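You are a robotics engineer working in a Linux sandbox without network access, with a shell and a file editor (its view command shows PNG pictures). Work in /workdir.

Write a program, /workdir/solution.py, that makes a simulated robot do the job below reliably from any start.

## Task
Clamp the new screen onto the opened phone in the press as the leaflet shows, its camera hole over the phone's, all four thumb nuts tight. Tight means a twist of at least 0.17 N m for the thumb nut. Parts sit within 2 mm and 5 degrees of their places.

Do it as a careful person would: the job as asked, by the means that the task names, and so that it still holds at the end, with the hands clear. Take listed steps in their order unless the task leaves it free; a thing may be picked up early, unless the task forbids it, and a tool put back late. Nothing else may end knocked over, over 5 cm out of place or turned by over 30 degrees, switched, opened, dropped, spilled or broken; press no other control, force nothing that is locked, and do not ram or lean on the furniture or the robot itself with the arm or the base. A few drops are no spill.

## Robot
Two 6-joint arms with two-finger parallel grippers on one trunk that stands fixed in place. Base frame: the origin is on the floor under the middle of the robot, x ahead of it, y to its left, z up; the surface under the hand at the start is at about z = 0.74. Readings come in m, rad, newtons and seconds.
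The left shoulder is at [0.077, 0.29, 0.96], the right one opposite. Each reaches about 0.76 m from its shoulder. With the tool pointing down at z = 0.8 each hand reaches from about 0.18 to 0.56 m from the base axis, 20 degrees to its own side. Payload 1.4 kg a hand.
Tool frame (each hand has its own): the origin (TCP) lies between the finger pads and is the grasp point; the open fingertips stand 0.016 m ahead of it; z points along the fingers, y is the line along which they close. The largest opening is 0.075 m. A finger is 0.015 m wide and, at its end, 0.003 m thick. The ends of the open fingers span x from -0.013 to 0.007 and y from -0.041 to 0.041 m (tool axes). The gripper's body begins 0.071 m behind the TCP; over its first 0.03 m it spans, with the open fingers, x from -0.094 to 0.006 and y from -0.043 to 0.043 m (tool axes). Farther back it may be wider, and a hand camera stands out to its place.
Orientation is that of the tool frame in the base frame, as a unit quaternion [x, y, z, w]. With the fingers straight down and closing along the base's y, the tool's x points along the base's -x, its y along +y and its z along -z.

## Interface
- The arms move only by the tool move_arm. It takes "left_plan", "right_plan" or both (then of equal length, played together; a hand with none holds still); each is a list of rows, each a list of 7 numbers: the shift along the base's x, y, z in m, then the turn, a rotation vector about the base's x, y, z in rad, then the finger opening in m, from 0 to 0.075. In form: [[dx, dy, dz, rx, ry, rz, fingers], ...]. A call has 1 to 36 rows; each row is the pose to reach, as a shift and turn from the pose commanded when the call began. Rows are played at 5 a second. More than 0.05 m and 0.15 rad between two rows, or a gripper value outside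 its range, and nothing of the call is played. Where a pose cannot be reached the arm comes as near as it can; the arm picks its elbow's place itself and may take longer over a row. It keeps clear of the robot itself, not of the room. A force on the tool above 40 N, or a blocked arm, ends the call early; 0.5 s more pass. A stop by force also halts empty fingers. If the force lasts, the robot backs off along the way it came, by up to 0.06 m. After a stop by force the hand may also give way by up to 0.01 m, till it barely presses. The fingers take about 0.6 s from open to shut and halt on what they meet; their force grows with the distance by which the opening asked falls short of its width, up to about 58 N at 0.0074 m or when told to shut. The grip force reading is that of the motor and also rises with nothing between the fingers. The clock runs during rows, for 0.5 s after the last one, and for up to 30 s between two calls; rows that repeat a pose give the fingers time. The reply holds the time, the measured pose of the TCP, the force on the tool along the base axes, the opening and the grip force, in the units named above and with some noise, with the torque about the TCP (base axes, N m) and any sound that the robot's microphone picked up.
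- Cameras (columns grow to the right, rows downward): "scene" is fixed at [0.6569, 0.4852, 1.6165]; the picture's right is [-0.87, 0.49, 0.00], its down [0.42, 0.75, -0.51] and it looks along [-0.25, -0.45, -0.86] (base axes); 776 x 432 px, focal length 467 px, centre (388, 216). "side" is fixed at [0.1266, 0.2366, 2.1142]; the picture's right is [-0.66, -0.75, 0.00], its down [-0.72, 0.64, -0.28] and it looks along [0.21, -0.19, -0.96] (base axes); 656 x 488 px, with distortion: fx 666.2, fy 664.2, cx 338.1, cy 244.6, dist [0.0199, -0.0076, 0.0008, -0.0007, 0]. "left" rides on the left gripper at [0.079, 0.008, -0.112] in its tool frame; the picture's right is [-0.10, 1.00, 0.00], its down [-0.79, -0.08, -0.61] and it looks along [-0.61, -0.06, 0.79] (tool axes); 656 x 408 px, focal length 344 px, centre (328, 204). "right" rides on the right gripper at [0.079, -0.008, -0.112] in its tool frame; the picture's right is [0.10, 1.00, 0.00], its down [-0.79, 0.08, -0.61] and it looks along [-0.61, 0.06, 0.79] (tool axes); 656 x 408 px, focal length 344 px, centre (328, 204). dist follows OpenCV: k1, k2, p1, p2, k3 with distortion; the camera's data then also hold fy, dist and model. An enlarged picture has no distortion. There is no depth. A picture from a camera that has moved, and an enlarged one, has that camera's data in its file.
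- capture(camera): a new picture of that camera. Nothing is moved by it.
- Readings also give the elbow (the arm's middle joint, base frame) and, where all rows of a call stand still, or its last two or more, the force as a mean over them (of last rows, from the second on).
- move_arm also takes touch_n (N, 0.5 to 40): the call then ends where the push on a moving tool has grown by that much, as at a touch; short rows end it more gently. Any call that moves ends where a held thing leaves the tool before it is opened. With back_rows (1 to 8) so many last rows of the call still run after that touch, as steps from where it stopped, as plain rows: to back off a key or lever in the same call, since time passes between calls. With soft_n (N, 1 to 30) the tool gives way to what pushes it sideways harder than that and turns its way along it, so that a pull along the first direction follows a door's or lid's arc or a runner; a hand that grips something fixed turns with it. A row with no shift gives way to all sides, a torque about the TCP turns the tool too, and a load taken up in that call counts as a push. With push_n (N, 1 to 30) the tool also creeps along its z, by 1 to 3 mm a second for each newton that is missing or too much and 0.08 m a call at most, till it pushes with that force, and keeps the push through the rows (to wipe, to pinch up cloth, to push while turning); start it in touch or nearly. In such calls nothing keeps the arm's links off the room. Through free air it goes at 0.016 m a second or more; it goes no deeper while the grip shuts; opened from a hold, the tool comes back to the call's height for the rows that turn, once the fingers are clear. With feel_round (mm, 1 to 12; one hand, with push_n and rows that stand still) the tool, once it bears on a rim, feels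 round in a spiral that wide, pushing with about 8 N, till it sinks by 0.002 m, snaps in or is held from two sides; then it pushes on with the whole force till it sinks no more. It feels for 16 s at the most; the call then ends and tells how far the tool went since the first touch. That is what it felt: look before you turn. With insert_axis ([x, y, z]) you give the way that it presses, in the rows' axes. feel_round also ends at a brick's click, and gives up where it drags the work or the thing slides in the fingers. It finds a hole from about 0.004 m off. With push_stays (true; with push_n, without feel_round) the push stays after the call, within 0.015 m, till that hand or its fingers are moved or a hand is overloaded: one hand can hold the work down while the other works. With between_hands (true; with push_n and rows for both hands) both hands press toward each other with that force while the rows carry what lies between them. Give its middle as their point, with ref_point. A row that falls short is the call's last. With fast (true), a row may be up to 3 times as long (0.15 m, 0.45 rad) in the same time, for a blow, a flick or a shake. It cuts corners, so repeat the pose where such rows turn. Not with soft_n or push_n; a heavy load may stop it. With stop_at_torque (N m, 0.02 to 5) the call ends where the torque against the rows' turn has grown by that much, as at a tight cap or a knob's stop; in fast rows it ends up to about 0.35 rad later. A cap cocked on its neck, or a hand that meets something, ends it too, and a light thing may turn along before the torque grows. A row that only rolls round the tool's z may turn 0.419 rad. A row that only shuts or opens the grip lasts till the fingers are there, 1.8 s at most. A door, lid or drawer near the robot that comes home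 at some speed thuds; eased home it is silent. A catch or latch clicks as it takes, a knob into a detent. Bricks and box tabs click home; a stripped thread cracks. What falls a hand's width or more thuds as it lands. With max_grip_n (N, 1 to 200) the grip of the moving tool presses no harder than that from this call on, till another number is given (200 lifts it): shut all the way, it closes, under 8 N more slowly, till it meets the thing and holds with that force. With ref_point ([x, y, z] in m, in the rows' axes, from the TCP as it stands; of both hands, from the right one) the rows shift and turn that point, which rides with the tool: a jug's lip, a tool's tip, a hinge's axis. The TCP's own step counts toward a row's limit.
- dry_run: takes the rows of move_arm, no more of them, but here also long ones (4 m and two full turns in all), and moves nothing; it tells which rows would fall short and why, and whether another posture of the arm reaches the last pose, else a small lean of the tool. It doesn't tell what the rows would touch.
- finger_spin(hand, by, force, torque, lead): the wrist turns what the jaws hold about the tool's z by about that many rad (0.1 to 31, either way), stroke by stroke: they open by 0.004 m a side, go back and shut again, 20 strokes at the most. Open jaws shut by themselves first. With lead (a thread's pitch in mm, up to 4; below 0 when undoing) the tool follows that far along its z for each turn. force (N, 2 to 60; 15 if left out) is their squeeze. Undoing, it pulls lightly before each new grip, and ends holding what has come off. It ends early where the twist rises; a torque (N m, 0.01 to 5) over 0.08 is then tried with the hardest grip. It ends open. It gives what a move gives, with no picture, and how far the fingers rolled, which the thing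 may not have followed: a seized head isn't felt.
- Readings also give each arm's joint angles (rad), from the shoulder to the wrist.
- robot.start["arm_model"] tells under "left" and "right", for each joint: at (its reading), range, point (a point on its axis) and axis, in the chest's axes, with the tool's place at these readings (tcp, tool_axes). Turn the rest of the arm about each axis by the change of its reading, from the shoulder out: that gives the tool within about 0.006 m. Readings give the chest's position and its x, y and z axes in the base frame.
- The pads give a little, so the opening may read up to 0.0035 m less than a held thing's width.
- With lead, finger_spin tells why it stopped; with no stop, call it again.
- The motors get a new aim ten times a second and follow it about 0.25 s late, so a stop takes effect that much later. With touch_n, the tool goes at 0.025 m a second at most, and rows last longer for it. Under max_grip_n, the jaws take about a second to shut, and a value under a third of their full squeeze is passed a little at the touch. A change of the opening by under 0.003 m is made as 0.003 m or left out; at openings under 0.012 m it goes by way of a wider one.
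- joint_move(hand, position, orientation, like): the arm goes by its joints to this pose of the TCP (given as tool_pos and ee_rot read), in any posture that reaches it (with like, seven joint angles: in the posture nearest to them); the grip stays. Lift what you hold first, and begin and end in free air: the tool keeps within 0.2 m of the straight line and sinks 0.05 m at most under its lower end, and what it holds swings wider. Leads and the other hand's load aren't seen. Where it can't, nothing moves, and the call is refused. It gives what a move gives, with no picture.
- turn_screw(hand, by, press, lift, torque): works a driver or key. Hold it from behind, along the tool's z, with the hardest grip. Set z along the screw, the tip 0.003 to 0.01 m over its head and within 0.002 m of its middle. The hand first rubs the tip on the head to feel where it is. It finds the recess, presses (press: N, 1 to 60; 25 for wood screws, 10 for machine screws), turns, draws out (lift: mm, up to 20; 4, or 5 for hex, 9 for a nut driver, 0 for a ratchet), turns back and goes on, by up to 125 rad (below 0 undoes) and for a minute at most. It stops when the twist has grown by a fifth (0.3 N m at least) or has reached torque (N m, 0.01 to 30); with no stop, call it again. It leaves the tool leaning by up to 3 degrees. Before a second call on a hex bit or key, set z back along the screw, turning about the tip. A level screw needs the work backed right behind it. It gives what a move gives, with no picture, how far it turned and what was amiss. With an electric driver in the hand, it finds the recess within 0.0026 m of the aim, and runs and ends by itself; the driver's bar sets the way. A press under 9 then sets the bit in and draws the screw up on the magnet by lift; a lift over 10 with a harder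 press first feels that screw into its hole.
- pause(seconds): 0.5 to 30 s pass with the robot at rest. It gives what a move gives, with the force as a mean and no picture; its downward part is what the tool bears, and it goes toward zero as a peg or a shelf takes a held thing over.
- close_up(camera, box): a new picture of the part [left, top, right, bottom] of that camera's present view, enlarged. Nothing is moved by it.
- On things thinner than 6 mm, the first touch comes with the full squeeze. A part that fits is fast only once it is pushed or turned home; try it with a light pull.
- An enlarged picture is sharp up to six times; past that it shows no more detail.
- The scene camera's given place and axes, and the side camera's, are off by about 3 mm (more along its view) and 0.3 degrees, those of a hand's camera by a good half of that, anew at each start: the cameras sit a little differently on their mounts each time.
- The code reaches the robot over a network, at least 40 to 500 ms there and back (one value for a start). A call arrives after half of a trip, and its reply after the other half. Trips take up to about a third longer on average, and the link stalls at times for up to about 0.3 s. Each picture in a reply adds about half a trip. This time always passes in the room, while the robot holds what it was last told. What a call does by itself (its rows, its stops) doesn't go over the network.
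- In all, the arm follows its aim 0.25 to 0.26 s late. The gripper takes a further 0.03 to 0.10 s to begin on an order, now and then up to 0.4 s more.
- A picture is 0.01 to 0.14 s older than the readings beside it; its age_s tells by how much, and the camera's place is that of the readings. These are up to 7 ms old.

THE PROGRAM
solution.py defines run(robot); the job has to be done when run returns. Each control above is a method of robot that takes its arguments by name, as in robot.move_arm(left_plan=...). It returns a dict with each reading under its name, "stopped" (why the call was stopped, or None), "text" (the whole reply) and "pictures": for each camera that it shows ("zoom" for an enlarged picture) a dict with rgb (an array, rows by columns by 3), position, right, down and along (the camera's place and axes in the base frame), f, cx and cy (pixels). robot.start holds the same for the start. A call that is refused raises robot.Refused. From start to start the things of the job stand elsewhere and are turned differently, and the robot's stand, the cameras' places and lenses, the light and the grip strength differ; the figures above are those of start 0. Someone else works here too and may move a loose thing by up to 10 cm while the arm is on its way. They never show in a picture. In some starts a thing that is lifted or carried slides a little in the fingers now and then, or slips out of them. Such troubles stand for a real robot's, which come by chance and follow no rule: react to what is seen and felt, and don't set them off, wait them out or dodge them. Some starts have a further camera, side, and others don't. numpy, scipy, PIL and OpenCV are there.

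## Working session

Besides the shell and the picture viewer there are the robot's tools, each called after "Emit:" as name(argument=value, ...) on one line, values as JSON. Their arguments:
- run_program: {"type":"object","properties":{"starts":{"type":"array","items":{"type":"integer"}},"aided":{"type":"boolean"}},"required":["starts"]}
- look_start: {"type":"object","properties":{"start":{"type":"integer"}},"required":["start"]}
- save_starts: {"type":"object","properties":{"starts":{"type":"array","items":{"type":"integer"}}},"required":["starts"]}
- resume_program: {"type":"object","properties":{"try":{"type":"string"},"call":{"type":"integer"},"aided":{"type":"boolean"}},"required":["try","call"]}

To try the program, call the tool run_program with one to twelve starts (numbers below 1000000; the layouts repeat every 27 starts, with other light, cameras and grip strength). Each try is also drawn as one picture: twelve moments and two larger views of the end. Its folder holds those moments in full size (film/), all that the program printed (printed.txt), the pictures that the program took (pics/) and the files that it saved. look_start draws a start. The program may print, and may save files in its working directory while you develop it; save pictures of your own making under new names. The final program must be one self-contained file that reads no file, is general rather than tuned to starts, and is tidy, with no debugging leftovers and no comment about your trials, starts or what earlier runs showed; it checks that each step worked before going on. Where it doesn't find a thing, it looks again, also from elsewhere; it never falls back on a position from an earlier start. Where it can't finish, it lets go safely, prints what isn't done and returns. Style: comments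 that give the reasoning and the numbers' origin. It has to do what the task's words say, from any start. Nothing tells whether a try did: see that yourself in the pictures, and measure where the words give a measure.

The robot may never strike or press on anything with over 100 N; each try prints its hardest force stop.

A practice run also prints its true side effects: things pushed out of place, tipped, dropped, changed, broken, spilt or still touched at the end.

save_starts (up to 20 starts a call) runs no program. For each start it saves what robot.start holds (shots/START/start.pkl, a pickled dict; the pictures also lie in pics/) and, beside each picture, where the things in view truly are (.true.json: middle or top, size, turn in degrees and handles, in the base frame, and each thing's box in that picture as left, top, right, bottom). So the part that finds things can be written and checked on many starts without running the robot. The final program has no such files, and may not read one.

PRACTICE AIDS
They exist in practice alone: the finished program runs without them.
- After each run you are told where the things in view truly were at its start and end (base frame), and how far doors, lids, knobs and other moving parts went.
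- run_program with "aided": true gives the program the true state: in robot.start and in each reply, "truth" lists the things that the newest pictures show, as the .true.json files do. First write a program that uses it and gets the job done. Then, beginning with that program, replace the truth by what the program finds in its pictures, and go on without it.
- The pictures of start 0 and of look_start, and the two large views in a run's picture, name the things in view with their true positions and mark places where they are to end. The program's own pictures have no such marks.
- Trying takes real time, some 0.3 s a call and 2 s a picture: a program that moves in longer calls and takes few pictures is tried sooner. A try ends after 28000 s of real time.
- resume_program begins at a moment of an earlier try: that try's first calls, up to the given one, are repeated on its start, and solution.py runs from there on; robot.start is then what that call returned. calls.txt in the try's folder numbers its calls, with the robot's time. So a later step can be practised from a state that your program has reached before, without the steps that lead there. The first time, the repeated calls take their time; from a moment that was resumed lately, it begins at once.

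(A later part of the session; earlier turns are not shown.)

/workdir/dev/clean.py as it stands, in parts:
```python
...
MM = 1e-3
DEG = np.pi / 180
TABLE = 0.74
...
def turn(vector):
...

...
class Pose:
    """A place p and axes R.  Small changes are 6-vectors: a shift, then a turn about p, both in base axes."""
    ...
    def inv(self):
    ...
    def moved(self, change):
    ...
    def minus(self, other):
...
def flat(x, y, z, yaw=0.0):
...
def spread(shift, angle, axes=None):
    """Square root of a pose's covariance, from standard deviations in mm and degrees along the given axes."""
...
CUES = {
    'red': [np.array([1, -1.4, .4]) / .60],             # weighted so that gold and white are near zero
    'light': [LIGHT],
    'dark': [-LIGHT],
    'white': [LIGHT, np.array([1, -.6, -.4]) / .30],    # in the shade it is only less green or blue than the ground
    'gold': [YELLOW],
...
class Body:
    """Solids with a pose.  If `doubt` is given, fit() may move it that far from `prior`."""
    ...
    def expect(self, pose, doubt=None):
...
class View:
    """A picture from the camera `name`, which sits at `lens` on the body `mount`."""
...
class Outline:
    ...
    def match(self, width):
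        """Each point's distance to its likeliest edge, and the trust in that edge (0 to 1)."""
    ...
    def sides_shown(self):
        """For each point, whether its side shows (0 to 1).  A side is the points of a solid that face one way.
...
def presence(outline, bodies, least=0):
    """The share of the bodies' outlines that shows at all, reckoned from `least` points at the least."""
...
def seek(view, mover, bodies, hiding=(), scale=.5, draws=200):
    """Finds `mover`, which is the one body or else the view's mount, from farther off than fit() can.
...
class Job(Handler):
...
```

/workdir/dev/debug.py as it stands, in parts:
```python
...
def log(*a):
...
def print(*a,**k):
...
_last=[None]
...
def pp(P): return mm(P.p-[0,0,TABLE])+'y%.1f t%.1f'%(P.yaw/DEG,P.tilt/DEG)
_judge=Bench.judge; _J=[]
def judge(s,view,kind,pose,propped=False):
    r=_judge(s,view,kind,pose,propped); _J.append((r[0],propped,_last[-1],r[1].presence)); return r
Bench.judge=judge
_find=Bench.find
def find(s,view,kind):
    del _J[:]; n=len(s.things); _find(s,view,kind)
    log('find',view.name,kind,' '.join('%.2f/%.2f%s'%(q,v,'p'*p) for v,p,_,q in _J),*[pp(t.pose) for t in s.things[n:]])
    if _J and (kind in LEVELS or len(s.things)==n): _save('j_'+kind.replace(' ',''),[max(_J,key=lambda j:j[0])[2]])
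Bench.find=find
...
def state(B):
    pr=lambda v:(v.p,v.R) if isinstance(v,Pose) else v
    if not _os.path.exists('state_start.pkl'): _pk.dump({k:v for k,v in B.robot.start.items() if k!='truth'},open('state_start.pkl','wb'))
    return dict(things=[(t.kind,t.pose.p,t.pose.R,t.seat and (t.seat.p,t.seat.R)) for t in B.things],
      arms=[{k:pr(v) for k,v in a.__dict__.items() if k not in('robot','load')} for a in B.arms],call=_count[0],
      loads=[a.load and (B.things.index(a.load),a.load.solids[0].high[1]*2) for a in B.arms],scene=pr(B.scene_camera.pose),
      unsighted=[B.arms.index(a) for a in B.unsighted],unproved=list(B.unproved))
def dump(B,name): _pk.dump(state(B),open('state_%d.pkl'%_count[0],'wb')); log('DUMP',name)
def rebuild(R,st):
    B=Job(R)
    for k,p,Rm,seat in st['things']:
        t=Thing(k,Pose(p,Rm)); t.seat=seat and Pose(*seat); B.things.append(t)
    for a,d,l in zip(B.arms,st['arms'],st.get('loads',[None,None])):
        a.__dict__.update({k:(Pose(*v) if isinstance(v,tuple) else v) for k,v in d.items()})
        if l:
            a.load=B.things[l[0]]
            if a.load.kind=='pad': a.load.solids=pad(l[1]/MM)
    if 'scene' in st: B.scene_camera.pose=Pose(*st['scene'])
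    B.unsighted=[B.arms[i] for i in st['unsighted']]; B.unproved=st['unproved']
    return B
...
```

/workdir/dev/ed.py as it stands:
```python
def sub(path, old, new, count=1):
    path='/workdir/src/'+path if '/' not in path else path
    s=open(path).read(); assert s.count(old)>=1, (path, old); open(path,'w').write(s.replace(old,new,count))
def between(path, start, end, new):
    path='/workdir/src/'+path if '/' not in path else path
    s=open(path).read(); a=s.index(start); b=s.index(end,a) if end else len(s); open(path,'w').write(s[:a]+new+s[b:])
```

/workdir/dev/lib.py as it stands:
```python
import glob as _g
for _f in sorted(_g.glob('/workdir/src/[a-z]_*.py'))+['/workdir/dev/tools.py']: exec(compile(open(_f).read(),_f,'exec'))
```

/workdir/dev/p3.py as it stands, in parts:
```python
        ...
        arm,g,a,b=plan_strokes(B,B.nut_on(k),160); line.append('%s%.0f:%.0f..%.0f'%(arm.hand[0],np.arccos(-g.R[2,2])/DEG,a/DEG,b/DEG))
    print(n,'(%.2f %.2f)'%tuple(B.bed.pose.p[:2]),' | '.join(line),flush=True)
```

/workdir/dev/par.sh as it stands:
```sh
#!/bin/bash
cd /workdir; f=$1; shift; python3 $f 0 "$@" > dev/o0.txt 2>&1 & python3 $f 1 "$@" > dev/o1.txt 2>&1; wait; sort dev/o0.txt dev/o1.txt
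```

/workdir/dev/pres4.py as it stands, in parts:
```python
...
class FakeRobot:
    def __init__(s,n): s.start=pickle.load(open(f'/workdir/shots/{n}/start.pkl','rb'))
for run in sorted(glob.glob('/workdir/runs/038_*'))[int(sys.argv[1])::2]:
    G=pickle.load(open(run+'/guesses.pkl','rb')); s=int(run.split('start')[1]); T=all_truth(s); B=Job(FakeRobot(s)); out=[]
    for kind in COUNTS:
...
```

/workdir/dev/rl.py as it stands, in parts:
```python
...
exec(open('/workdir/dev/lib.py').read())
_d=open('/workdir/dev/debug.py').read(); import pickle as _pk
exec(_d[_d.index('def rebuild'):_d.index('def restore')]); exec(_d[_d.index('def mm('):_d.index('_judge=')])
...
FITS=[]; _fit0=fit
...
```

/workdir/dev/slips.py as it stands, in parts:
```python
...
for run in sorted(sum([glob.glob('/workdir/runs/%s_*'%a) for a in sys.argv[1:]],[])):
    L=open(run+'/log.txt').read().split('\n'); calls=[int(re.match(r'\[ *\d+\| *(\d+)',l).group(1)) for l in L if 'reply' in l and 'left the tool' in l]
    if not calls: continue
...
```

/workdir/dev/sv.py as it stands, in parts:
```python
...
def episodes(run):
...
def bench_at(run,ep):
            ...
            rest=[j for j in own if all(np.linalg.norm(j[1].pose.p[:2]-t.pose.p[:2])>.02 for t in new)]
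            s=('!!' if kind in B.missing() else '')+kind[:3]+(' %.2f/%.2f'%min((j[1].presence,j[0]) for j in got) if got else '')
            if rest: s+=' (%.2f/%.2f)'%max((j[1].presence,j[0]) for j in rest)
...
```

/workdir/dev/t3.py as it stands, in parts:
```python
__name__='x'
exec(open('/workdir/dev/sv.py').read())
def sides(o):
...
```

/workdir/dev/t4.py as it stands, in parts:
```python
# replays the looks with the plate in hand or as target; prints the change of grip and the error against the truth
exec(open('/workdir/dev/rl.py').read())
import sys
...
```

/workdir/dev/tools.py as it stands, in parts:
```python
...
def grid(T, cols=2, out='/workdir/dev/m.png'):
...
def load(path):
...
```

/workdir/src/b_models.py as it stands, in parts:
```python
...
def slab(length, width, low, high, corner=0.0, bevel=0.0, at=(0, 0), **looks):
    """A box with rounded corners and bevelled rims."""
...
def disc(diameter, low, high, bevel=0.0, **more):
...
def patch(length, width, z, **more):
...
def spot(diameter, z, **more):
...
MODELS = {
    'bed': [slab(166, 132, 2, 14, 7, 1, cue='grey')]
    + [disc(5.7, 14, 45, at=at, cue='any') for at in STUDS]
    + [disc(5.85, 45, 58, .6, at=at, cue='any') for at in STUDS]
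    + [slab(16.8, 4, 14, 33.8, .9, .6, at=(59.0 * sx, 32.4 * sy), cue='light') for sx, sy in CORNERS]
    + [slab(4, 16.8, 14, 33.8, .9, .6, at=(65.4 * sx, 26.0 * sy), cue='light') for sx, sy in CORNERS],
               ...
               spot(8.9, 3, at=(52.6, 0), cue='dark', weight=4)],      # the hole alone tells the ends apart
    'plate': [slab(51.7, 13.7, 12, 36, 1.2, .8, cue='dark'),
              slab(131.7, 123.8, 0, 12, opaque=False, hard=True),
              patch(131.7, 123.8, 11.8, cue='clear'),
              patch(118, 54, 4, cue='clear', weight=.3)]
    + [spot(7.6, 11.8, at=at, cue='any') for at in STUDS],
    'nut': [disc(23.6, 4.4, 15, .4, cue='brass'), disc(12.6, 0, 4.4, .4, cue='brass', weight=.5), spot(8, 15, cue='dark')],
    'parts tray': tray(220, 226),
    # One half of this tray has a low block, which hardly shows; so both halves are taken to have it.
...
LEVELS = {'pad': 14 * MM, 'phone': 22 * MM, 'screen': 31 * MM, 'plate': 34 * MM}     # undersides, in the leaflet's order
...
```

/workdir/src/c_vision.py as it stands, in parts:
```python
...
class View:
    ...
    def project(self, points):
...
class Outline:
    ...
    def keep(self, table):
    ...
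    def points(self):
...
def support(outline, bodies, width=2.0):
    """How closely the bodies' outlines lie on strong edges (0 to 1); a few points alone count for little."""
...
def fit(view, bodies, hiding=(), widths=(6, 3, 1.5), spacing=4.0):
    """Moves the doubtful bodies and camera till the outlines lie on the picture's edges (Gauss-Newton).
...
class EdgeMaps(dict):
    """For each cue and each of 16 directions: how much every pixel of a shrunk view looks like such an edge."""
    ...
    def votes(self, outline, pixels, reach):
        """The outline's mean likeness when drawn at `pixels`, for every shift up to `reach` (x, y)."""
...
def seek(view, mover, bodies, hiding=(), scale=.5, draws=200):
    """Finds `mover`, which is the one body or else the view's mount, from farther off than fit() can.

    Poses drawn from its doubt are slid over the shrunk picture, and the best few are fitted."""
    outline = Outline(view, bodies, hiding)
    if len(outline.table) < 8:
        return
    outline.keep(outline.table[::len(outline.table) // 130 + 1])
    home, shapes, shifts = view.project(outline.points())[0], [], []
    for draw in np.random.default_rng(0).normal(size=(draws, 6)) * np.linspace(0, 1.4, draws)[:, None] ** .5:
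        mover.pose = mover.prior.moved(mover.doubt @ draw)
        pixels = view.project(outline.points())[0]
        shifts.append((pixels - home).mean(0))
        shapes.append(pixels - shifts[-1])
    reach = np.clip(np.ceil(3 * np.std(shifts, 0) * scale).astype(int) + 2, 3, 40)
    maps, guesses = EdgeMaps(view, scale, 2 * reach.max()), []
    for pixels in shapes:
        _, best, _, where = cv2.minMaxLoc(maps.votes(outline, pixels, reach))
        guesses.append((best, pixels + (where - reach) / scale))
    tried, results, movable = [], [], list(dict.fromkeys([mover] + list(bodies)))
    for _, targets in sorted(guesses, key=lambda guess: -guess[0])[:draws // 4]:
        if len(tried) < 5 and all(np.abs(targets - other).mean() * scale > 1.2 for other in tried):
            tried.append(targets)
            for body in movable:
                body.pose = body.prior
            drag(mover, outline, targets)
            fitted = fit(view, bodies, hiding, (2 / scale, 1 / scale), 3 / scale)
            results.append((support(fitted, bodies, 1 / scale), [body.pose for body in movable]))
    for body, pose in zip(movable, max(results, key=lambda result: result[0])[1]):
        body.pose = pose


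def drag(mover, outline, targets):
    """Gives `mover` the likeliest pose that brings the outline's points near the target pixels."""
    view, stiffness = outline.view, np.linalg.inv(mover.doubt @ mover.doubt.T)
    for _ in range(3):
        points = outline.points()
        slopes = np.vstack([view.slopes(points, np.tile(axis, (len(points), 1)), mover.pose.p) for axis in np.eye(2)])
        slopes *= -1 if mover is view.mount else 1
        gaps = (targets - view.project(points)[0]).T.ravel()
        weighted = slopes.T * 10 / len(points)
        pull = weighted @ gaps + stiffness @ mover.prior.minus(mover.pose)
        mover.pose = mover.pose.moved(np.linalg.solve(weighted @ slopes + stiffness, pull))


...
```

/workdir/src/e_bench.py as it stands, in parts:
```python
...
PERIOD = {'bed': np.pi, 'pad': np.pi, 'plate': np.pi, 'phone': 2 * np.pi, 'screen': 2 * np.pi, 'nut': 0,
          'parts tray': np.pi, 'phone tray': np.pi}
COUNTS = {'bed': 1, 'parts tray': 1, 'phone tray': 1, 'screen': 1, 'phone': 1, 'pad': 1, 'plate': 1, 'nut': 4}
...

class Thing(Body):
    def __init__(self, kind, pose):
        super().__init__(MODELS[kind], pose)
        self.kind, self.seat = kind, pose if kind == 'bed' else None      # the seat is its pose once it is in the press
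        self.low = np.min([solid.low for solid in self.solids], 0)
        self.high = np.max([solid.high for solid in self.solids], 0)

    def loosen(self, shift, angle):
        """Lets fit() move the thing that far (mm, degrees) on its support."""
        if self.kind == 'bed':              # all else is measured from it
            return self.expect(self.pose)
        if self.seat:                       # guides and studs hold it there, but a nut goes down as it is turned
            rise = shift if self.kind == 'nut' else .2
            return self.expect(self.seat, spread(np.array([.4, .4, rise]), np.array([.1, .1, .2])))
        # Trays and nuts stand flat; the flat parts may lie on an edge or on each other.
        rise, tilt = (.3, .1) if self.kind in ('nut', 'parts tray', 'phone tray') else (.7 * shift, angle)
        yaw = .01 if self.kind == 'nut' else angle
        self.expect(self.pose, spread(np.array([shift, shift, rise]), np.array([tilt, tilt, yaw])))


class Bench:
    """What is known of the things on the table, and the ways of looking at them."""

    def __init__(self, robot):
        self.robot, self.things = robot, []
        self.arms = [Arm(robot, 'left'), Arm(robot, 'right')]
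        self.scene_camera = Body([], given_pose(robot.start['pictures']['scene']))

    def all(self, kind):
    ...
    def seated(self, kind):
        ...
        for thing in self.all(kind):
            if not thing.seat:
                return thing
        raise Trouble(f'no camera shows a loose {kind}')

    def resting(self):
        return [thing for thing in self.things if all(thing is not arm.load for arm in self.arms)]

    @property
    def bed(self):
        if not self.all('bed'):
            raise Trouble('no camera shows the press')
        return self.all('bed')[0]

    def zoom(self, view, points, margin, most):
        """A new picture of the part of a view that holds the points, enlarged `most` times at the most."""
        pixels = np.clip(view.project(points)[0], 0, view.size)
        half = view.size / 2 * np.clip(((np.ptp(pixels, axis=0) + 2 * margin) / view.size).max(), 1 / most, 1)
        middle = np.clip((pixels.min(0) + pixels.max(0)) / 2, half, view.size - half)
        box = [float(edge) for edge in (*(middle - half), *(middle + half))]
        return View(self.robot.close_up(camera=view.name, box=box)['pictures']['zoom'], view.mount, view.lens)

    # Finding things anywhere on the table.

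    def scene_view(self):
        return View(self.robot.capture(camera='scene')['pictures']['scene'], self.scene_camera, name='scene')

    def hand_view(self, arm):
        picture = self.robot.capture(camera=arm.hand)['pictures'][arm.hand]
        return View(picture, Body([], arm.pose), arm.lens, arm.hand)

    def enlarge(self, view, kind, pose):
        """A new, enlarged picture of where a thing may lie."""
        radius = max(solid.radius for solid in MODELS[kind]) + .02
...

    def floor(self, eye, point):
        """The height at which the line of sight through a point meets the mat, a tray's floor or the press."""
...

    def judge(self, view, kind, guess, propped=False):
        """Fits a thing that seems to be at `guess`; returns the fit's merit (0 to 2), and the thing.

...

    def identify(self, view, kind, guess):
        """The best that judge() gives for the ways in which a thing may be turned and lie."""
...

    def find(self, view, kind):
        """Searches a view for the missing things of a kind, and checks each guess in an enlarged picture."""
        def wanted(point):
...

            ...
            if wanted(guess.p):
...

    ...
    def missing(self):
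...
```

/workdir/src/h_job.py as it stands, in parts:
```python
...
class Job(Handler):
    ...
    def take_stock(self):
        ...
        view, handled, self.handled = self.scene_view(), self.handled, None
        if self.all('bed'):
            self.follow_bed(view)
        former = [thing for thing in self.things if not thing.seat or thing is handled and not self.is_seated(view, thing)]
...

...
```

```bash
cd /workdir && python3 - <<'E'
exec(open('/workdir/dev/ed.py').read())
sub('b_models.py',"""    'plate': [slab(51.7, 13.7, 12, 36, 1.2, .8, cue='dark'),""","""    'plate': [slab(51.7, 13.7, 12, 36, 1.2, .8, cue='dark', weight=2),         # the handle; the rest hardly shows""")
sub('b_models.py',"patch(131.7, 123.8, 11.8, cue='clear'),","patch(131.7, 123.8, 11.8, cue='clear', weight=.5),")
sub('b_models.py',"patch(118, 54, 4, cue='clear', weight=.3)]","patch(118, 54, 4, cue='clear', weight=.15)]")
between('c_vision.py',"    outline.keep(outline.table[::len","def drag(","""    outline.keep(outline.table[::len(outline.table) // 130 + 1])
    home, drawn, shifts = view.project(outline.points())[0], [], []
    for draw in np.random.default_rng(0).normal(size=(draws, 6)) * np.linspace(0, 1.4, draws)[:, None] ** .5:
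        mover.pose = mover.prior.moved(mover.doubt @ draw)
        pixels = view.project(outline.points())[0]
        shifts.append((pixels - home).mean(0))
        drawn.append((mover.pose, pixels - shifts[-1]))
    reach = np.clip(np.ceil(3 * np.std(shifts, 0) * scale).astype(int) + 2, 3, 40)
    maps, guesses = EdgeMaps(view, scale, 2 * reach.max()), []
    for pose, pixels in drawn:
        _, best, _, where = cv2.minMaxLoc(maps.votes(outline, pixels, reach))
        guesses.append((best, pose, pixels + (where - reach) / scale))
    tried, results, movable = [], [], list(dict.fromkeys([mover] + list(bodies)))
    for _, pose, targets in sorted(guesses, key=lambda guess: -guess[0])[:draws // 4]:
        if len(tried) < 5 and all(np.abs(targets - other).mean() * scale > 1.2 for other in tried):
            tried.append(targets)
            for body in movable:
                body.pose = body.prior
            mover.pose = pose
            drag(mover, outline, targets)
            merit = support(fit(view, bodies, hiding, (2 / scale, 1 / scale), 3 / scale), bodies, 1 / scale)
            surprise = np.linalg.solve(mover.doubt, mover.pose.minus(mover.prior))       # in standard deviations
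            results.append((merit - .003 * surprise @ surprise, [body.pose for body in movable]))
    for body, pose in zip(movable, max(results, key=lambda result: result[0])[1]):
        body.pose = pose


""")
E
export OMP_NUM_THREADS=1 OPENBLAS_NUM_THREADS=1; dev/par.sh dev/t4.py 042 041; dev/par.sh dev/pres4.py; python3 dev/t3.py 042_start37:352:plate; python3 dev/vv.py 041 35:$(grep -A3 "  grip" runs/041_start35/log.txt | grep "LOAD" | grep "scree:0.9" | head -1 | sed 's/\[ *[0-9]*| *\([0-9]*\).*/\1/') 
```

```text
041_start28 
041_start29 1.5 0.2[-0 -0 1] 0.1[1 0 -0] 0.3[0 -0 -1]
041_start30 1.7 0.2[0 -0 1] 0.0[0 -1 -0] 0.3[0 0 -0]
041_start34 1.0 0.1[-0 -0 -0] 0.1[0 -0 1] 0.1[0 -0 -0] 0.1[0 0 -0]
041_start35 1.4 4.7 1.6 0.5[-0 -0 2] 0.1[-0 -0 0] 0.3[0 -0 -0]
041_start36 0.3 0.1[-0 -0 1] 0.1[0 0 0] 0.2[0 -0 -0]
041_start38 0.6 0.1[-0 -1 0] 0.1[0 -1 0] 0.3[0 0 -0]
041_start40 0.2 0.2[-0 -1 2] 0.1[-0 -1 0] 0.1[0 -1 1]
041_start43 0.8 0.1[-0 -1 1] 0.0[-0 -1 -0] 0.5[0 0 0]
041_start45 1.2 0.2[-0 0 1] 0.3[1 0 -0] 0.3[-1 -0 1]
042_start31 0.9 0.2[-0 -0 0] 0.1[0 0 0] 0.2[0 0 -0]
042_start32 1.4 0.1[-0 -1 1] 0.2[-1 -1 1] 0.3[-1 0 0]
042_start33 1.3 0.3[0 0 1] 0.3[-1 -0 1] 0.2[-0 -1 0] 0.1[1 0 -0] 0.1[-1 -0 0]
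042_start37 1.4 0.1[-0 -0 0] 0.1[0 0 0] 0.2[0 -0 -0] 7.0[-1 -0 2] 0.1[0 0 -0] 0.1[0 -0 0]
042_start39 0.1 0.6 0.1[-0 -1 2] 0.2[-0 -1 -0] 0.2[0 -0 0]
0 bed .88/1.47|-  par .97/1.48/1.04|-  pho .97/1.41/1.10|-  scr .99/1.83/.58|.48/.85  pho .99/1.81|.37/.51  pad .98/1.60|.47/.74  pla .98/1.71|.97/1.45  nut .95/1.66|.41/.58
10 bed .98/1.64|.09/.23  par .97/1.59/1.19|-  pho .97/1.49/1.21|-  scr .99/1.87/.65|-  pho .99/1.86|.31/.54  pad .98/1.67|.27/.50  pla .98/1.80|.69/1.01  nut .88/1.58|.24/.37
11 bed .99/1.63|.08/.23  par .97/1.68/1.30|-  pho .97/1.59/1.29|.32/.55  scr .99/1.88/1.05|.48/.66  pho .99/1.90|.68/1.33  pad .98/1.69|.29/.52  pla .98/1.82|.72/1.03  nut .89/1.54|.58/.85
12 bed .99/1.53|.31/.52  par .97/1.62/1.32|-  pho .98/1.54/1.23|-  scr .99/1.85/.63|-  pho .99/1.89|.14/.41  pad .98/1.70|.04/.08  pla .98/1.84|.79/1.01  nut .88/1.53|.52/.85
13 bed .99/1.70|.28/.46  par -|.97/1.69  pho .96/1.63/1.27|.29/.55  scr .99/1.87/.68|-  pho .99/1.89|.37/.60  pad .98/1.66|.26/.48  pla .97/1.79|.51/.78  nut .91/1.61|.42/.69
14 bed .95/1.47|.31/.48  par .97/1.53/1.16|.04/.09  pho .97/1.43/.96|-  scr .99/1.82/.59|-  pho .99/1.87|.19/.35  pad .98/1.63|.47/.74  pla .98/1.89|.58/.88  nut .94/1.69|.24/.38
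15 bed .99/1.65|.33/.55  par .97/1.65/1.26|-  pho .97/1.63/1.32|-  scr .95/1.76/.57|.35/.48  pho .97/1.86|.51/.74  pad .98/1.68|.30/.51  pla .98/1.84|.49/.79  nut .89/1.56|.54/.78
3 bed .95/1.67|.11/.22  par .96/1.59/1.28|-  pho .98/1.72/1.31|-  scr .99/1.88/.70|.29/.49  pho .99/1.89|.65/1.10  pad .98/1.73|.10/.16  pla .98/1.85|.67/1.00  nut .88/1.51|.29/.43
4 bed .99/1.67|.35/.54  par .97/1.68/1.30|-  pho .97/1.63/1.27|-  scr .99/1.85/.59|.57/.98  pho .99/1.86|.15/.41  pad .98/1.67|.08/.13  pla .97/1.81|.57/.83  nut .96/1.61|.53/.81
6 bed .99/1.71|.29/.49  par -|.97/1.68  pho .98/1.66/1.29|-  scr .99/1.82/.75|.48/.86  pho .99/1.86|.28/.43  pad .98/1.68|.33/.56  pla .98/1.83|.32/.43  nut .88/1.55|.64/.90
8 bed .99/1.74|.30/.47  par .97/1.74/1.30|-  pho .97/1.66/1.25|-  scr .99/1.85/.65|-  pho .98/1.88|.36/.60  pad .98/1.67|.47/.76  pla .97/1.84|.41/.64  nut .94/1.66|.66/.92
9 bed .95/1.46|.26/.43  par .97/1.53/1.12|.04/.09  pho .97/1.60/1.15|-  scr .99/1.83/.58|.48/.85  pho .99/1.88|.30/.43  pad .98/1.65|.07/.14  pla .98/1.89|.32/.63  nut .94/1.69|.48/.70
042_start37:352:plate 1.4199732294284717 0.9811320754716981 (314.2 -118.7 -1.1)y42.3 t2.1
```

```bash
cd /workdir && cat > dev/t5.py <<'E'
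exec(open('/workdir/dev/rl.py').read())
class FakeRobot:
    def __init__(s,n): s.start=pickle.load(open(f'/workdir/shots/{n}/start.pkl','rb'))
T=[]
for s in (0,12):
    run='/workdir/runs/038_start%d'%s; G=pickle.load(open(run+'/guesses.pkl','rb')); B=Job(FakeRobot(s)); R=[]
    for g in G['g']:
        if g[0]=='plate':
            v=View(pic(run,g[3]),B.scene_camera,name='scene'); m,t=B.identify(v,'plate',Pose(g[1],g[2])); o=fit(v,[Body(t.solids,t.pose)],(),(1.5,)); R.append((m,t.presence,pp(t.pose),o))
            c=o.cue==list(CUES).index('clear'); print(s,'%.2f %.2f'%(m,t.presence),pp(t.pose),'clear %.2f'%np.average(o.sides_shown()[c],weights=o.weight[c]))
    R.sort(key=lambda r:-r[0]); T+=draw([R[0][3],[r for r in R if r[2][:4]!=R[0][2][:4]][0][3]])
grid(T)
E
python3 dev/t5.py
```

```text
0 1.70 0.98 (528.2 -88.3 1.7)y174.8 t0.4 clear 0.94
0 0.73 0.37 (506.5 252.4 -0.2)y95.8 t1.0 clear 0.51
0 1.22 0.85 (576.9 259.0 2.2)y95.8 t8.8 clear 0.52
0 0.60 0.31 (535.3 -163.2 0.0)y174.7 t0.7 clear 0.51
12 1.81 0.98 (578.0 -128.4 4.6)y173.4 t0.9 clear 1.00
12 1.11 0.78 (515.1 243.1 -3.1)y151.3 t3.5 clear 0.41
12 0.40 0.19 (538.9 335.8 -0.6)y63.3 t1.1 clear 0.38
12 0.17 0.02 (567.7 -201.8 0.9)y84.4 t0.7 clear 0.59
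```

View /workdir/dev/m.png

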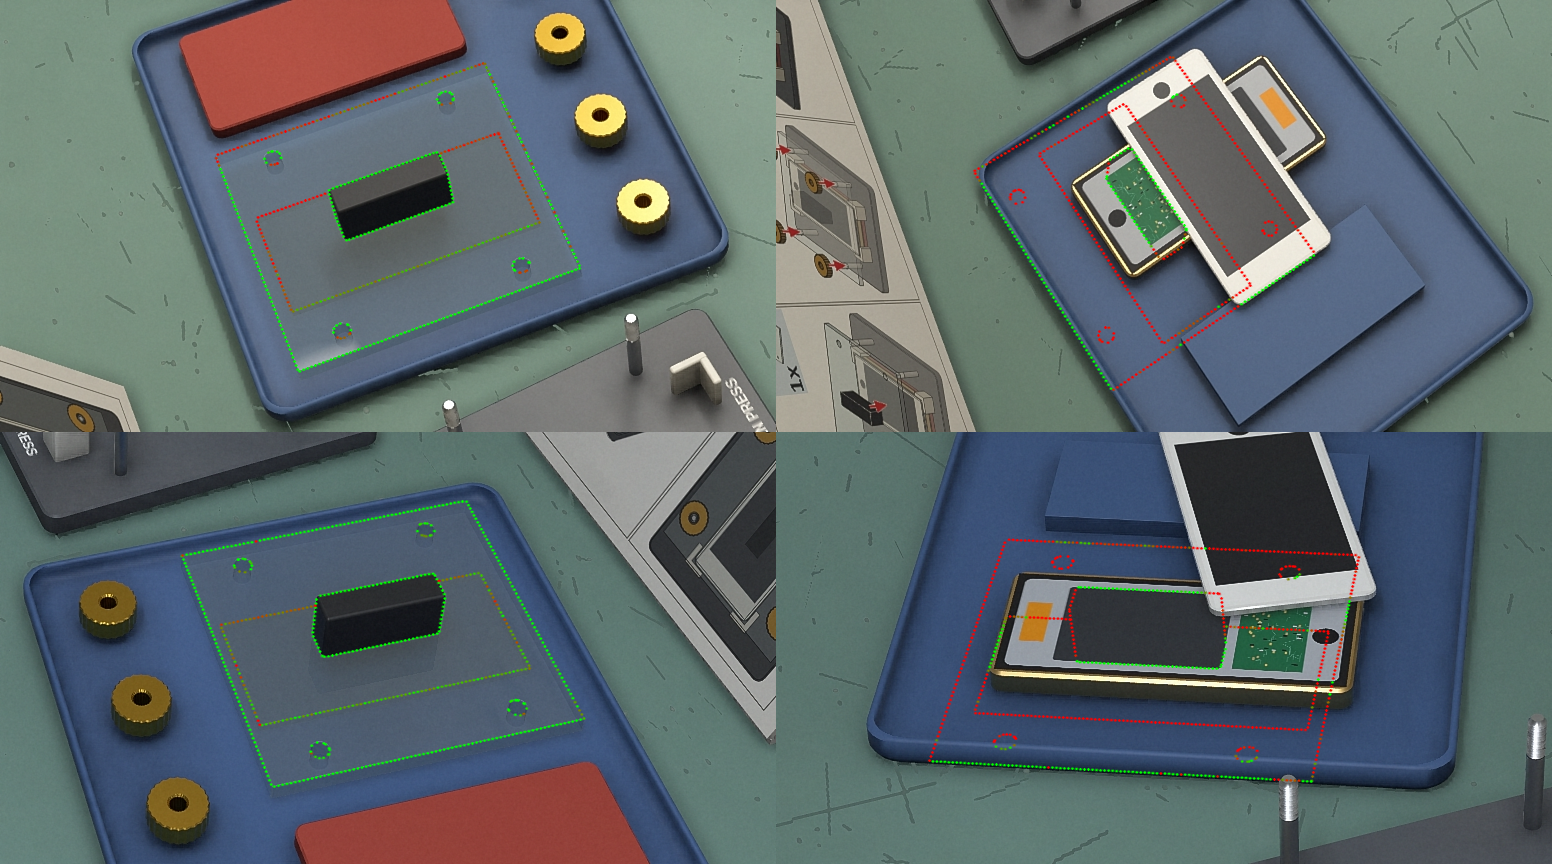

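```bash
cd /workdir && python3 - <<'E'
exec(open('/workdir/dev/ed.py').read())
between('e_bench.py',"        def wanted(point):","        z, doubtful","""        def wanted(point):
            taken = [(thing, .02) for thing in self.all(kind)]
            if kind == 'plate' and not self.seated('screen'):       # the phone's battery and board look like its handle
                taken += [(thing, .05) for thing in self.all('phone')]
            sight = (point - view.pose.p) / np.linalg.norm(point - view.pose.p)
            return kind in self.missing() and all(np.linalg.norm(np.cross(sight, thing.pose.p - point)) > near
                                                  for thing, near in taken)

""")
E
python3 dev/slips.py 042; for r in 037_start9 037_start13 039_start0 039_start14; do echo == $r; grep -B3 -A12 "reply.*left the tool" runs/$r/log.txt | grep "reply\|stock\|hover\|grip\|closed\|rub\|stroke" | cut -c1-260; done
```

```text
042_start32 532 nut last look 531 ['row 6'] dt 2.8 bed [0.56 0.04] 
    from [([0.477, -0.038, 0.763], 18.0, 180)] to [([0.4, 0.004, 0.747], 51.0, 180)]
042_start39 252 plate last look 251 ['row 8'] dt 3.0 bed [0.55 0.04] 
    from [([0.575, -0.14, 0.773], -7.0, 1)] to [([0.558, -0.138, 0.762], -4.0, 0)]
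042_start39 573 nut last look 572 ['row 4'] dt 2.2 bed [0.55 0.04] 
    from [([0.431, -0.083, 0.76], 38.0, 1)] to [([0.432, -0.085, 0.747], 30.0, 0)]
== 037_start9
[1457|828|1154s]   grip (-0.6 -0.3 -2.0)(-0.1 2.7 0.0)
[1474|836|1163s]    reply: stopped in row 1 (right hand): the held thing left the tool; the commanded pose is now the measured one ['stopped in row 1 (right hand): the held thing left the tool; the commanded pose is now the measured one']
[1592|918|1256s]   grip (-0.4 -0.2 -1.8)(-0.0 2.9 -0.0)
[1603|923|1262s]    reply: stopped in row 1 (right hand): the held thing left the tool; the commanded pose is now the measured one ['stopped in row 1 (right hand): the held thing left the tool; the commanded pose is now the measured one']
[1721|1006|1356s]   closed (23.2) (1.8 -0.1 0.1)(-0.0 -0.4 -0.4) [0.9 0.6 0.2]
[1728|1009|1359s]   grip (-0.1 -0.1 -1.3)(-0.1 2.7 -0.0)
[1734|1011|1363s]    reply: stopped in row 2 (right hand): the held thing left the tool; the commanded pose is now the measured one ['stopped in row 2 (right hand): the held thing left the tool; the commanded pose is now the measured one']
[1854|1100|1464s]    reply: stopped in row 1 (right hand): the held thing left the tool; the commanded pose is now the measured one ['stopped in row 1 (right hand): the held thing left the tool; the commanded pose is now the measured one']
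[2254|1344|1747s]   rub 6 (3.9 2.6 -8.4)(0.9 -1.1 0.0) [-12.9  -6.4  11.7]
[2256|1345|1749s]    reply: None ['heard: thud']
[2259|1346|1751s]    reply: stopped in row 1 (right hand): the held thing left the tool; the commanded pose is now the measured one ['heard: thud', 'stopped in row 1 (right hand): the held thing left the tool; the commanded pose is now the measured one']
== 037_start13
[2086|953|1513s]    reply: stopped in row 8 (left hand): the arm was blocked; the commanded pose is now the measured one ['stops so far: 1', 'stopped in row 8 (left hand): the arm was blocked; the commanded pose is now the measured one']
[2095|956|1517s]    reply: stopped in row 5 (left hand): the held thing left the tool; the commanded pose is now the measured one ['stops so far: 1', 'stopped in row 5 (left hand): the held thing left the tool; the commanded pose is now the measured one']
[2104|963|1524s] stock nut (594.6 87.5 46.0)y-0.0 t0.0
== 039_start0
[ 655|407| 556s]   closed (22.7) (0.9 -1.5 0.6)(-0.4 -0.3 -0.0) [ 0.1  1.3 -0.1]
[ 658|408| 558s]    reply: stopped in row 6 (left hand): the held thing left the tool; the commanded pose is now the measured one ['stopped in row 6 (left hand): the held thing left the tool; the commanded pose is now the measured one']
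[ 688|428| 569s] stock nut (424.4 -84.3 4.0)y0.0 t0.0 nut (428.9 -35.3 4.0)y-0.0 t0.0
== 039_start14
[ 241|146| 226s]   closed (59.3) (1.0 -0.4 0.4)(-0.0 -0.2 -0.0) [-1.9  0.6  3.7]
[ 245|149| 229s]   grip (1.5 0.0 0.8)(0.1 -0.3 -0.0)
[ 247|150| 232s]    reply: stopped in row 5 (left hand): the held thing left the tool; the commanded pose is now the measured one ['stopped in row 5 (left hand): the held thing left the tool; the commanded pose is now the measured one']
[ 275|168| 242s] stock screen (360.6 58.8 -3.9)y-19.4 t1.1 phone (523.8 168.2 3.3)y-7.6 t0.1 plate (588.2 -199.2 2.7)y177.2 t0.3 nut (485.9 -150.9 4.0)y-0.0 t0.0 nut (483.5 -203.0 4.0)y-0.0 t0.0 nut (481.0 -255.2 3.9)y-0.0 t0.0 nut (478.6 -307.4 3.9)y-0.0 t0.0
[ 796|490| 736s]   closed (23.0) (1.6 1.4 0.4)(0.1 -0.4 0.1) [-0.6 -0.6 -0.8]
[ 798|491| 739s]    reply: stopped in row 6 (right hand): the held thing left the tool; the commanded pose is now the measured one ['stopped in row 6 (right hand): the held thing left the tool; the commanded pose is now the measured one']
[ 816|503| 748s] stock nut (477.9 -304.3 3.9)y-0.0 t0.0
```

```bash
cd /workdir && python3 - <<'E'
exec(open('/workdir/dev/ed.py').read())
sub('b_models.py',"""    'nut': [disc(23.6, 4.4, 15, .4, cue='brass'), disc(12.6, 0, 4.4, .4, cue='brass', weight=.5), spot(8, 15, cue='dark')],""",
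"""    'nut': [disc(23.6, 4.4, 15, .4, cue='brass'), disc(12.6, 0, 4.4, .4, cue='brass', weight=.5),
            spot(8, 15, cue='dark'), spot(8, -.05, cue='dark')],""")
between('e_bench.py',"    def loosen(self","class Bench:",'''    @property
    def askew(self):
        """Whether it has fallen so that it leans or lies wrong way up; on the phone the screen may tilt by 12 degrees."""
        return self.pose.tilt > 15 * DEG

    def loosen(self, shift, angle):
        """Lets fit() move the thing that far (mm, degrees) on its support."""
        if self.kind == 'bed':              # all else is measured from it
            return self.expect(self.pose)
        if self.seat:                       # guides and studs hold it there, but a nut goes down as it is turned
            rise = shift if self.kind == 'nut' else .2
            return self.expect(self.seat, spread(np.array([.4, .4, rise]), np.array([.1, .1, .2])))
        yaw = .01 if self.kind == 'nut' else angle
        if self.askew:
            return self.expect(self.pose, spread(shift, np.array([2 * angle, 2 * angle, yaw]), self.pose.R))
        # Trays and nuts stand flat; the flat parts may lie on an edge or on each other.
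        rise, tilt = (.3, .1) if self.kind in ('nut', 'parts tray', 'phone tray') else (.7 * shift, angle)
        self.expect(self.pose, spread(np.array([shift, shift, rise]), np.array([tilt, tilt, yaw])))


''')
between('e_bench.py',"    def judge(self","    def find(self",'''    def judge(self, view, kind, guess, lie):
        """Fits a thing that seems to be at `guess` and to lie in one of the LIES; returns the merit (0 to 2), and the thing."""
        lift, shift, angle, draws, handicap = LIES[lie]
        eye, sight = view.pose.p, guess.p - view.pose.p
        lowest = min(guess(solid.points)[:, 2].min() for solid in MODELS[kind])
        z = TABLE if kind == 'bed' or 'tray' in kind else self.floor(eye, guess.p) + lift * MM + guess.p[2] - lowest
        thing = Thing(kind, Pose(eye + sight * (z - eye[2]) / sight[2], guess.R))
        thing.expect(thing.pose, spread(np.array(shift), np.array(angle)))
        pixel = np.linalg.norm(sight) / view.f
        # The screen is drawn 1 % nearer, so that it hides the phone under it even if its height is misjudged.
        others = [Body(other.solids, Pose(other.pose.p + .01 * (eye - other.pose.p) * (other.kind == 'screen'), other.pose.R))
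                  for other in self.resting() if 'tray' not in other.kind]
        seek(view, thing, [thing], others, min(pixel / (1.2 * MM), 1), draws)
        outline = fit(view, [thing], others, (3, 1.5))
        thing.presence = presence(outline, [thing], outline.whole / 3 * (kind != 'plate'))
        return thing.presence + support(outline, [thing]) - handicap, thing

    def identify(self, view, kind, guess):
        """The best that judge() gives for the ways in which a thing may be turned and lie."""
        turns = (0, np.pi) if PERIOD[kind] > np.pi else (0, np.pi / 2) if 'tray' in kind else (0,)
        guesses = [guess @ flat(0, 0, 0, yaw) for yaw in turns]
        lies = ['propped'] + ['flat'] * (kind != 'screen') if kind in LEVELS else ['standing']
        results = [self.judge(view, kind, pose, lie) for pose in guesses for lie in lies]
        if kind in self.upset and kind == 'nut':
            centre = Pose([0, 0, 9 * MM])
            for tilt, headings in [(180, 1), (135, 8), (90, 8), (45, 8)]:
                results += [self.judge(view, kind, guess @ centre @ flat(0, 0, 0, 2 * np.pi * k / headings)
                                       @ Pose(R=turn([0, tilt * DEG, 0])) @ centre.inv(), 'tumbled') for k in range(headings)]
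        elif kind in self.upset and max(merit for merit, _ in results) < 1.6:
            results += [self.judge(view, kind, pose, 'leaning') for pose in guesses]
        return max(results, key=lambda result: result[0])

''')
sub('e_bench.py',"\n\nclass Thing(Body):",'''
# How a thing may lie: its lift off the ground (mm), the doubts in its place (mm) and turn (degrees), the draws
# that a search needs for them, and a handicap, since with more freedom a fit is always a little better.
LIES = {'standing': (0, (4, 4, .2), (.1, .1, 3), 60, 0),
        'flat': (0, (4, 4, 1.5), (1, 1, 3), 60, 0),
        'propped': (8, (4, 4, 7), (5, 5, 3), 120, .08),
        'leaning': (20, (10, 10, 12), (22, 22, 7), 1500, .12),
        'tumbled': (0, (4, 4, 3), (12, 12, 15), 16, .06)}


class Thing(Body):''')
sub('e_bench.py',"        self.arms = [Arm","        self.upset = set()                  # the kinds of which one may have fallen\n        self.arms = [Arm")
sub('h_job.py',"        if self.all('bed'):\n            self.follow_bed","        if handled:\n            self.upset.add(handled.kind)\n        if self.all('bed'):\n            self.follow_bed")
s=open('/workdir/dev/debug.py').read()
s=s.replace("""def judge(s,view,kind,pose,propped=False):
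    r=_judge(s,view,kind,pose,propped); _J.append((r[0],propped,_last[-1],r[1].presence)); return r
Bench.judge=judge""","""_identify=Bench.identify; _JJ=[]
def judge(s,view,kind,pose,lie):
    r=_judge(s,view,kind,pose,lie); _JJ.append((r[0],lie[0],_last[-1],r[1].presence,kind)); return r
def identify(s,view,kind,pose):
    del _JJ[:]; r=_identify(s,view,kind,pose); _J.append(max(_JJ,key=lambda j:j[0])); return r
Bench.judge=judge; Bench.identify=identify""")
s=s.replace("""'%.2f/%.2f%s'%(q,v,'p'*p) for v,p,_,q in _J)""","""('%.2f/%.2f%s' if k==kind else '(%.2f/%.2f%s)')%(q,v,p) for v,p,_,q,k in _J)""")
s=s.replace("if _J and (kind in LEVELS or len(s.things)==n)","if _J and (kind in LEVELS or len(s.things)==n or kind in s.upset)")
s=s.replace("unproved=list(B.unproved))","unproved=list(B.unproved),upset=set(B.upset))").replace("B.unproved=st['unproved']","B.unproved=st['unproved']; B.upset=set(st.get('upset',()))")
open('/workdir/dev/debug.py','w').write(s)
E
cat > dev/t6.py <<'E'
# tumbled nuts in the scene camera's zooms, against the logged truth
import sys; half=int(sys.argv[1]); __name__='x'
exec(open('/workdir/dev/sv.py').read())
import re
T=[]
for run in ['/workdir/runs/042_start%d'%s for s in (31,32,33,39)][half::2]:
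    E={e[0]:e for e in episodes(run)}
    for l in open(run+'/log.txt'):
        if 'FELL' not in l: continue
        c=int(re.match(r'\[ *\d+\| *(\d+)',l).group(1)); B=bench_at(run,E[c]); view=B.scene_view(); B.find(view,'parts tray'); B.upset={'nut'}; J=[]; j0=B.judge
        def judge(*a): r=j0(*a); J.append((r[0],r[1],FITS[-1])); return r
        B.judge=judge; i0=B.identify; I=[]
        def identify(*a): del J[:]; r=i0(*a); I.append((r,list(J))); return r
        B.identify=identify; t0=time.time(); B.find(view,'nut'); dt=time.time()-t0
        for p,yaw,_,tilt,_ in eval(l[l.index(' to ')+4:])[:1]:
            p=np.array([float(x) for x in p.strip('()').split()])*MM+B.bed.pose.p
            near=[(r,j) for r,j in I if np.linalg.norm(r[1].pose.p[:2]-p[:2])<.03]
            if not near: print(run[-2:],'%4d'%c,'true',tilt,'NO GUESS'); continue
            (m,t),j=max(near,key=lambda n:n[0][0]); other=max([x[0] for x in j if x[1].pose.R[:,2]@t.pose.R[:,2]<.8])
            a=t.pose.R[:,2]; print(run[-2:],'%4d'%c,'true %3d'%tilt,'got %3.0f'%(t.pose.tilt/DEG),'%.2f/%.2f'%(t.presence,m),'next %.2f'%other,'upright %.2f'%j[0][0],'found' if t in B.things else 'REJECTED','n',len(B.all('nut')),'%.0fs'%dt,flush=True)
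            o=[x[2] for x in j if x[1] is t][0]; im=draw([o])[0]; u,v=o.view.project(t.pose([0,0,.008]))[0].astype(int); im=cv2.copyMakeBorder(im,70,70,70,70,0)[v:v+140,u:u+140]
            im=cv2.resize(im,None,fx=1.3,fy=1.3); cv2.putText(im,'%s %d %d/%.0f'%(run[-2:],c,tilt,t.pose.tilt/DEG),(2,14),0,.45,(0,255,255),1); T.append(im)
pickle.dump(T,open('/workdir/dev/cl_%d.pkl'%half,'wb'))
E
cat > dev/cat2.py <<'E'
exec(open('/workdir/dev/lib.py').read()); import sys
grid(pickle.load(open('/workdir/dev/cl_0.pkl','rb'))+pickle.load(open('/workdir/dev/cl_1.pkl','rb')),int(sys.argv[1]))
E
export OMP_NUM_THREADS=1 OPENBLAS_NUM_THREADS=1; time dev/par.sh dev/t6.py; python3 dev/cat2.py 8
```

```text
31  312 true 180 got 179 0.96/1.65 next 1.38 upright 1.38 found n 4 3s
31  345 true   0 got   0 0.95/1.68 next 1.28 upright 1.68 found n 4 3s
31  389 true   0 got   0 0.95/1.68 next 1.31 upright 1.68 found n 4 3s
31  429 true   0 got   0 0.95/1.64 next 1.39 upright 1.64 found n 4 3s
31  468 true  90 got  92 0.88/1.29 next 0.93 upright 0.75 found n 4 4s
31  513 true   0 got   0 0.96/1.70 next 1.44 upright 1.70 found n 4 4s
31  555 true  93 got  93 0.95/1.61 next 1.12 upright 0.98 found n 4 3s
31  593 true  93 got   0 0.96/1.65 next 1.54 upright 1.65 found n 4 3s
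31  629 true  36 got   0 0.96/1.62 next 1.48 upright 1.62 found n 3 3s
32  289 true 157 got 161 0.96/1.52 next 1.46 upright 1.11 found n 4 3s
32  323 true 180 got 179 0.89/1.48 next 1.29 upright 1.26 found n 4 4s
32  383 true 180 got 178 0.88/1.38 next 1.27 upright 1.25 found n 4 4s
32  420 true 180 got 178 0.89/1.46 next 1.29 upright 1.29 found n 4 4s
32  491 true 180 NO GUESS
32  573 true 180 got 179 0.87/1.45 next 1.44 upright 1.29 found n 4 4s
32  608 true 180 got 179 0.87/1.46 next 1.39 upright 1.30 found n 4 4s
32  649 true   0 got   0 0.88/1.52 next 1.45 upright 1.52 found n 4 5s
32  687 true  90 got  90 0.89/1.40 next 1.15 upright 0.88 found n 4 4s
33  296 true   7 got   0 0.95/1.60 next 1.54 upright 1.60 found n 4 3s
33  328 true  90 got  88 0.90/1.53 next 1.36 upright 0.94 found n 4 4s
33  394 true  46 got  55 0.81/1.21 next 1.08 upright 0.79 found n 4 4s
33  498 true   0 got   0 0.90/1.57 next 1.43 upright 1.57 found n 4 5s
33  536 true 135 got 132 0.93/1.46 next 1.15 upright 0.62 found n 4 5s
33  623 true   0 got   0 0.90/1.61 next 1.47 upright 1.61 found n 4 5s
33  658 true  90 got  89 0.88/1.51 next 1.34 upright 1.04 found n 4 4s
39  334 true  90 got  98 0.89/1.41 next 1.38 upright 1.35 found n 4 4s
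39  368 true   0 got   0 0.89/1.59 next 1.35 upright 1.59 found n 4 3s
39  402 true 180 got   0 0.89/1.60 next 1.37 upright 1.60 found n 4 4s
39  460 true   0 got   0 0.89/1.57 next 1.35 upright 1.57 found n 4 4s
39  503 true   0 got   0 0.89/1.60 next 1.39 upright 1.60 found n 4 4s
39  540 true  90 got  91 0.84/1.44 next 1.36 upright 1.34 found n 4 5s
39  618 true 130 got 135 0.95/1.59 next 1.57 upright 1.18 found n 4 5s
real	1m17.474s
user	2m27.551s
sys	0m2.278s
```

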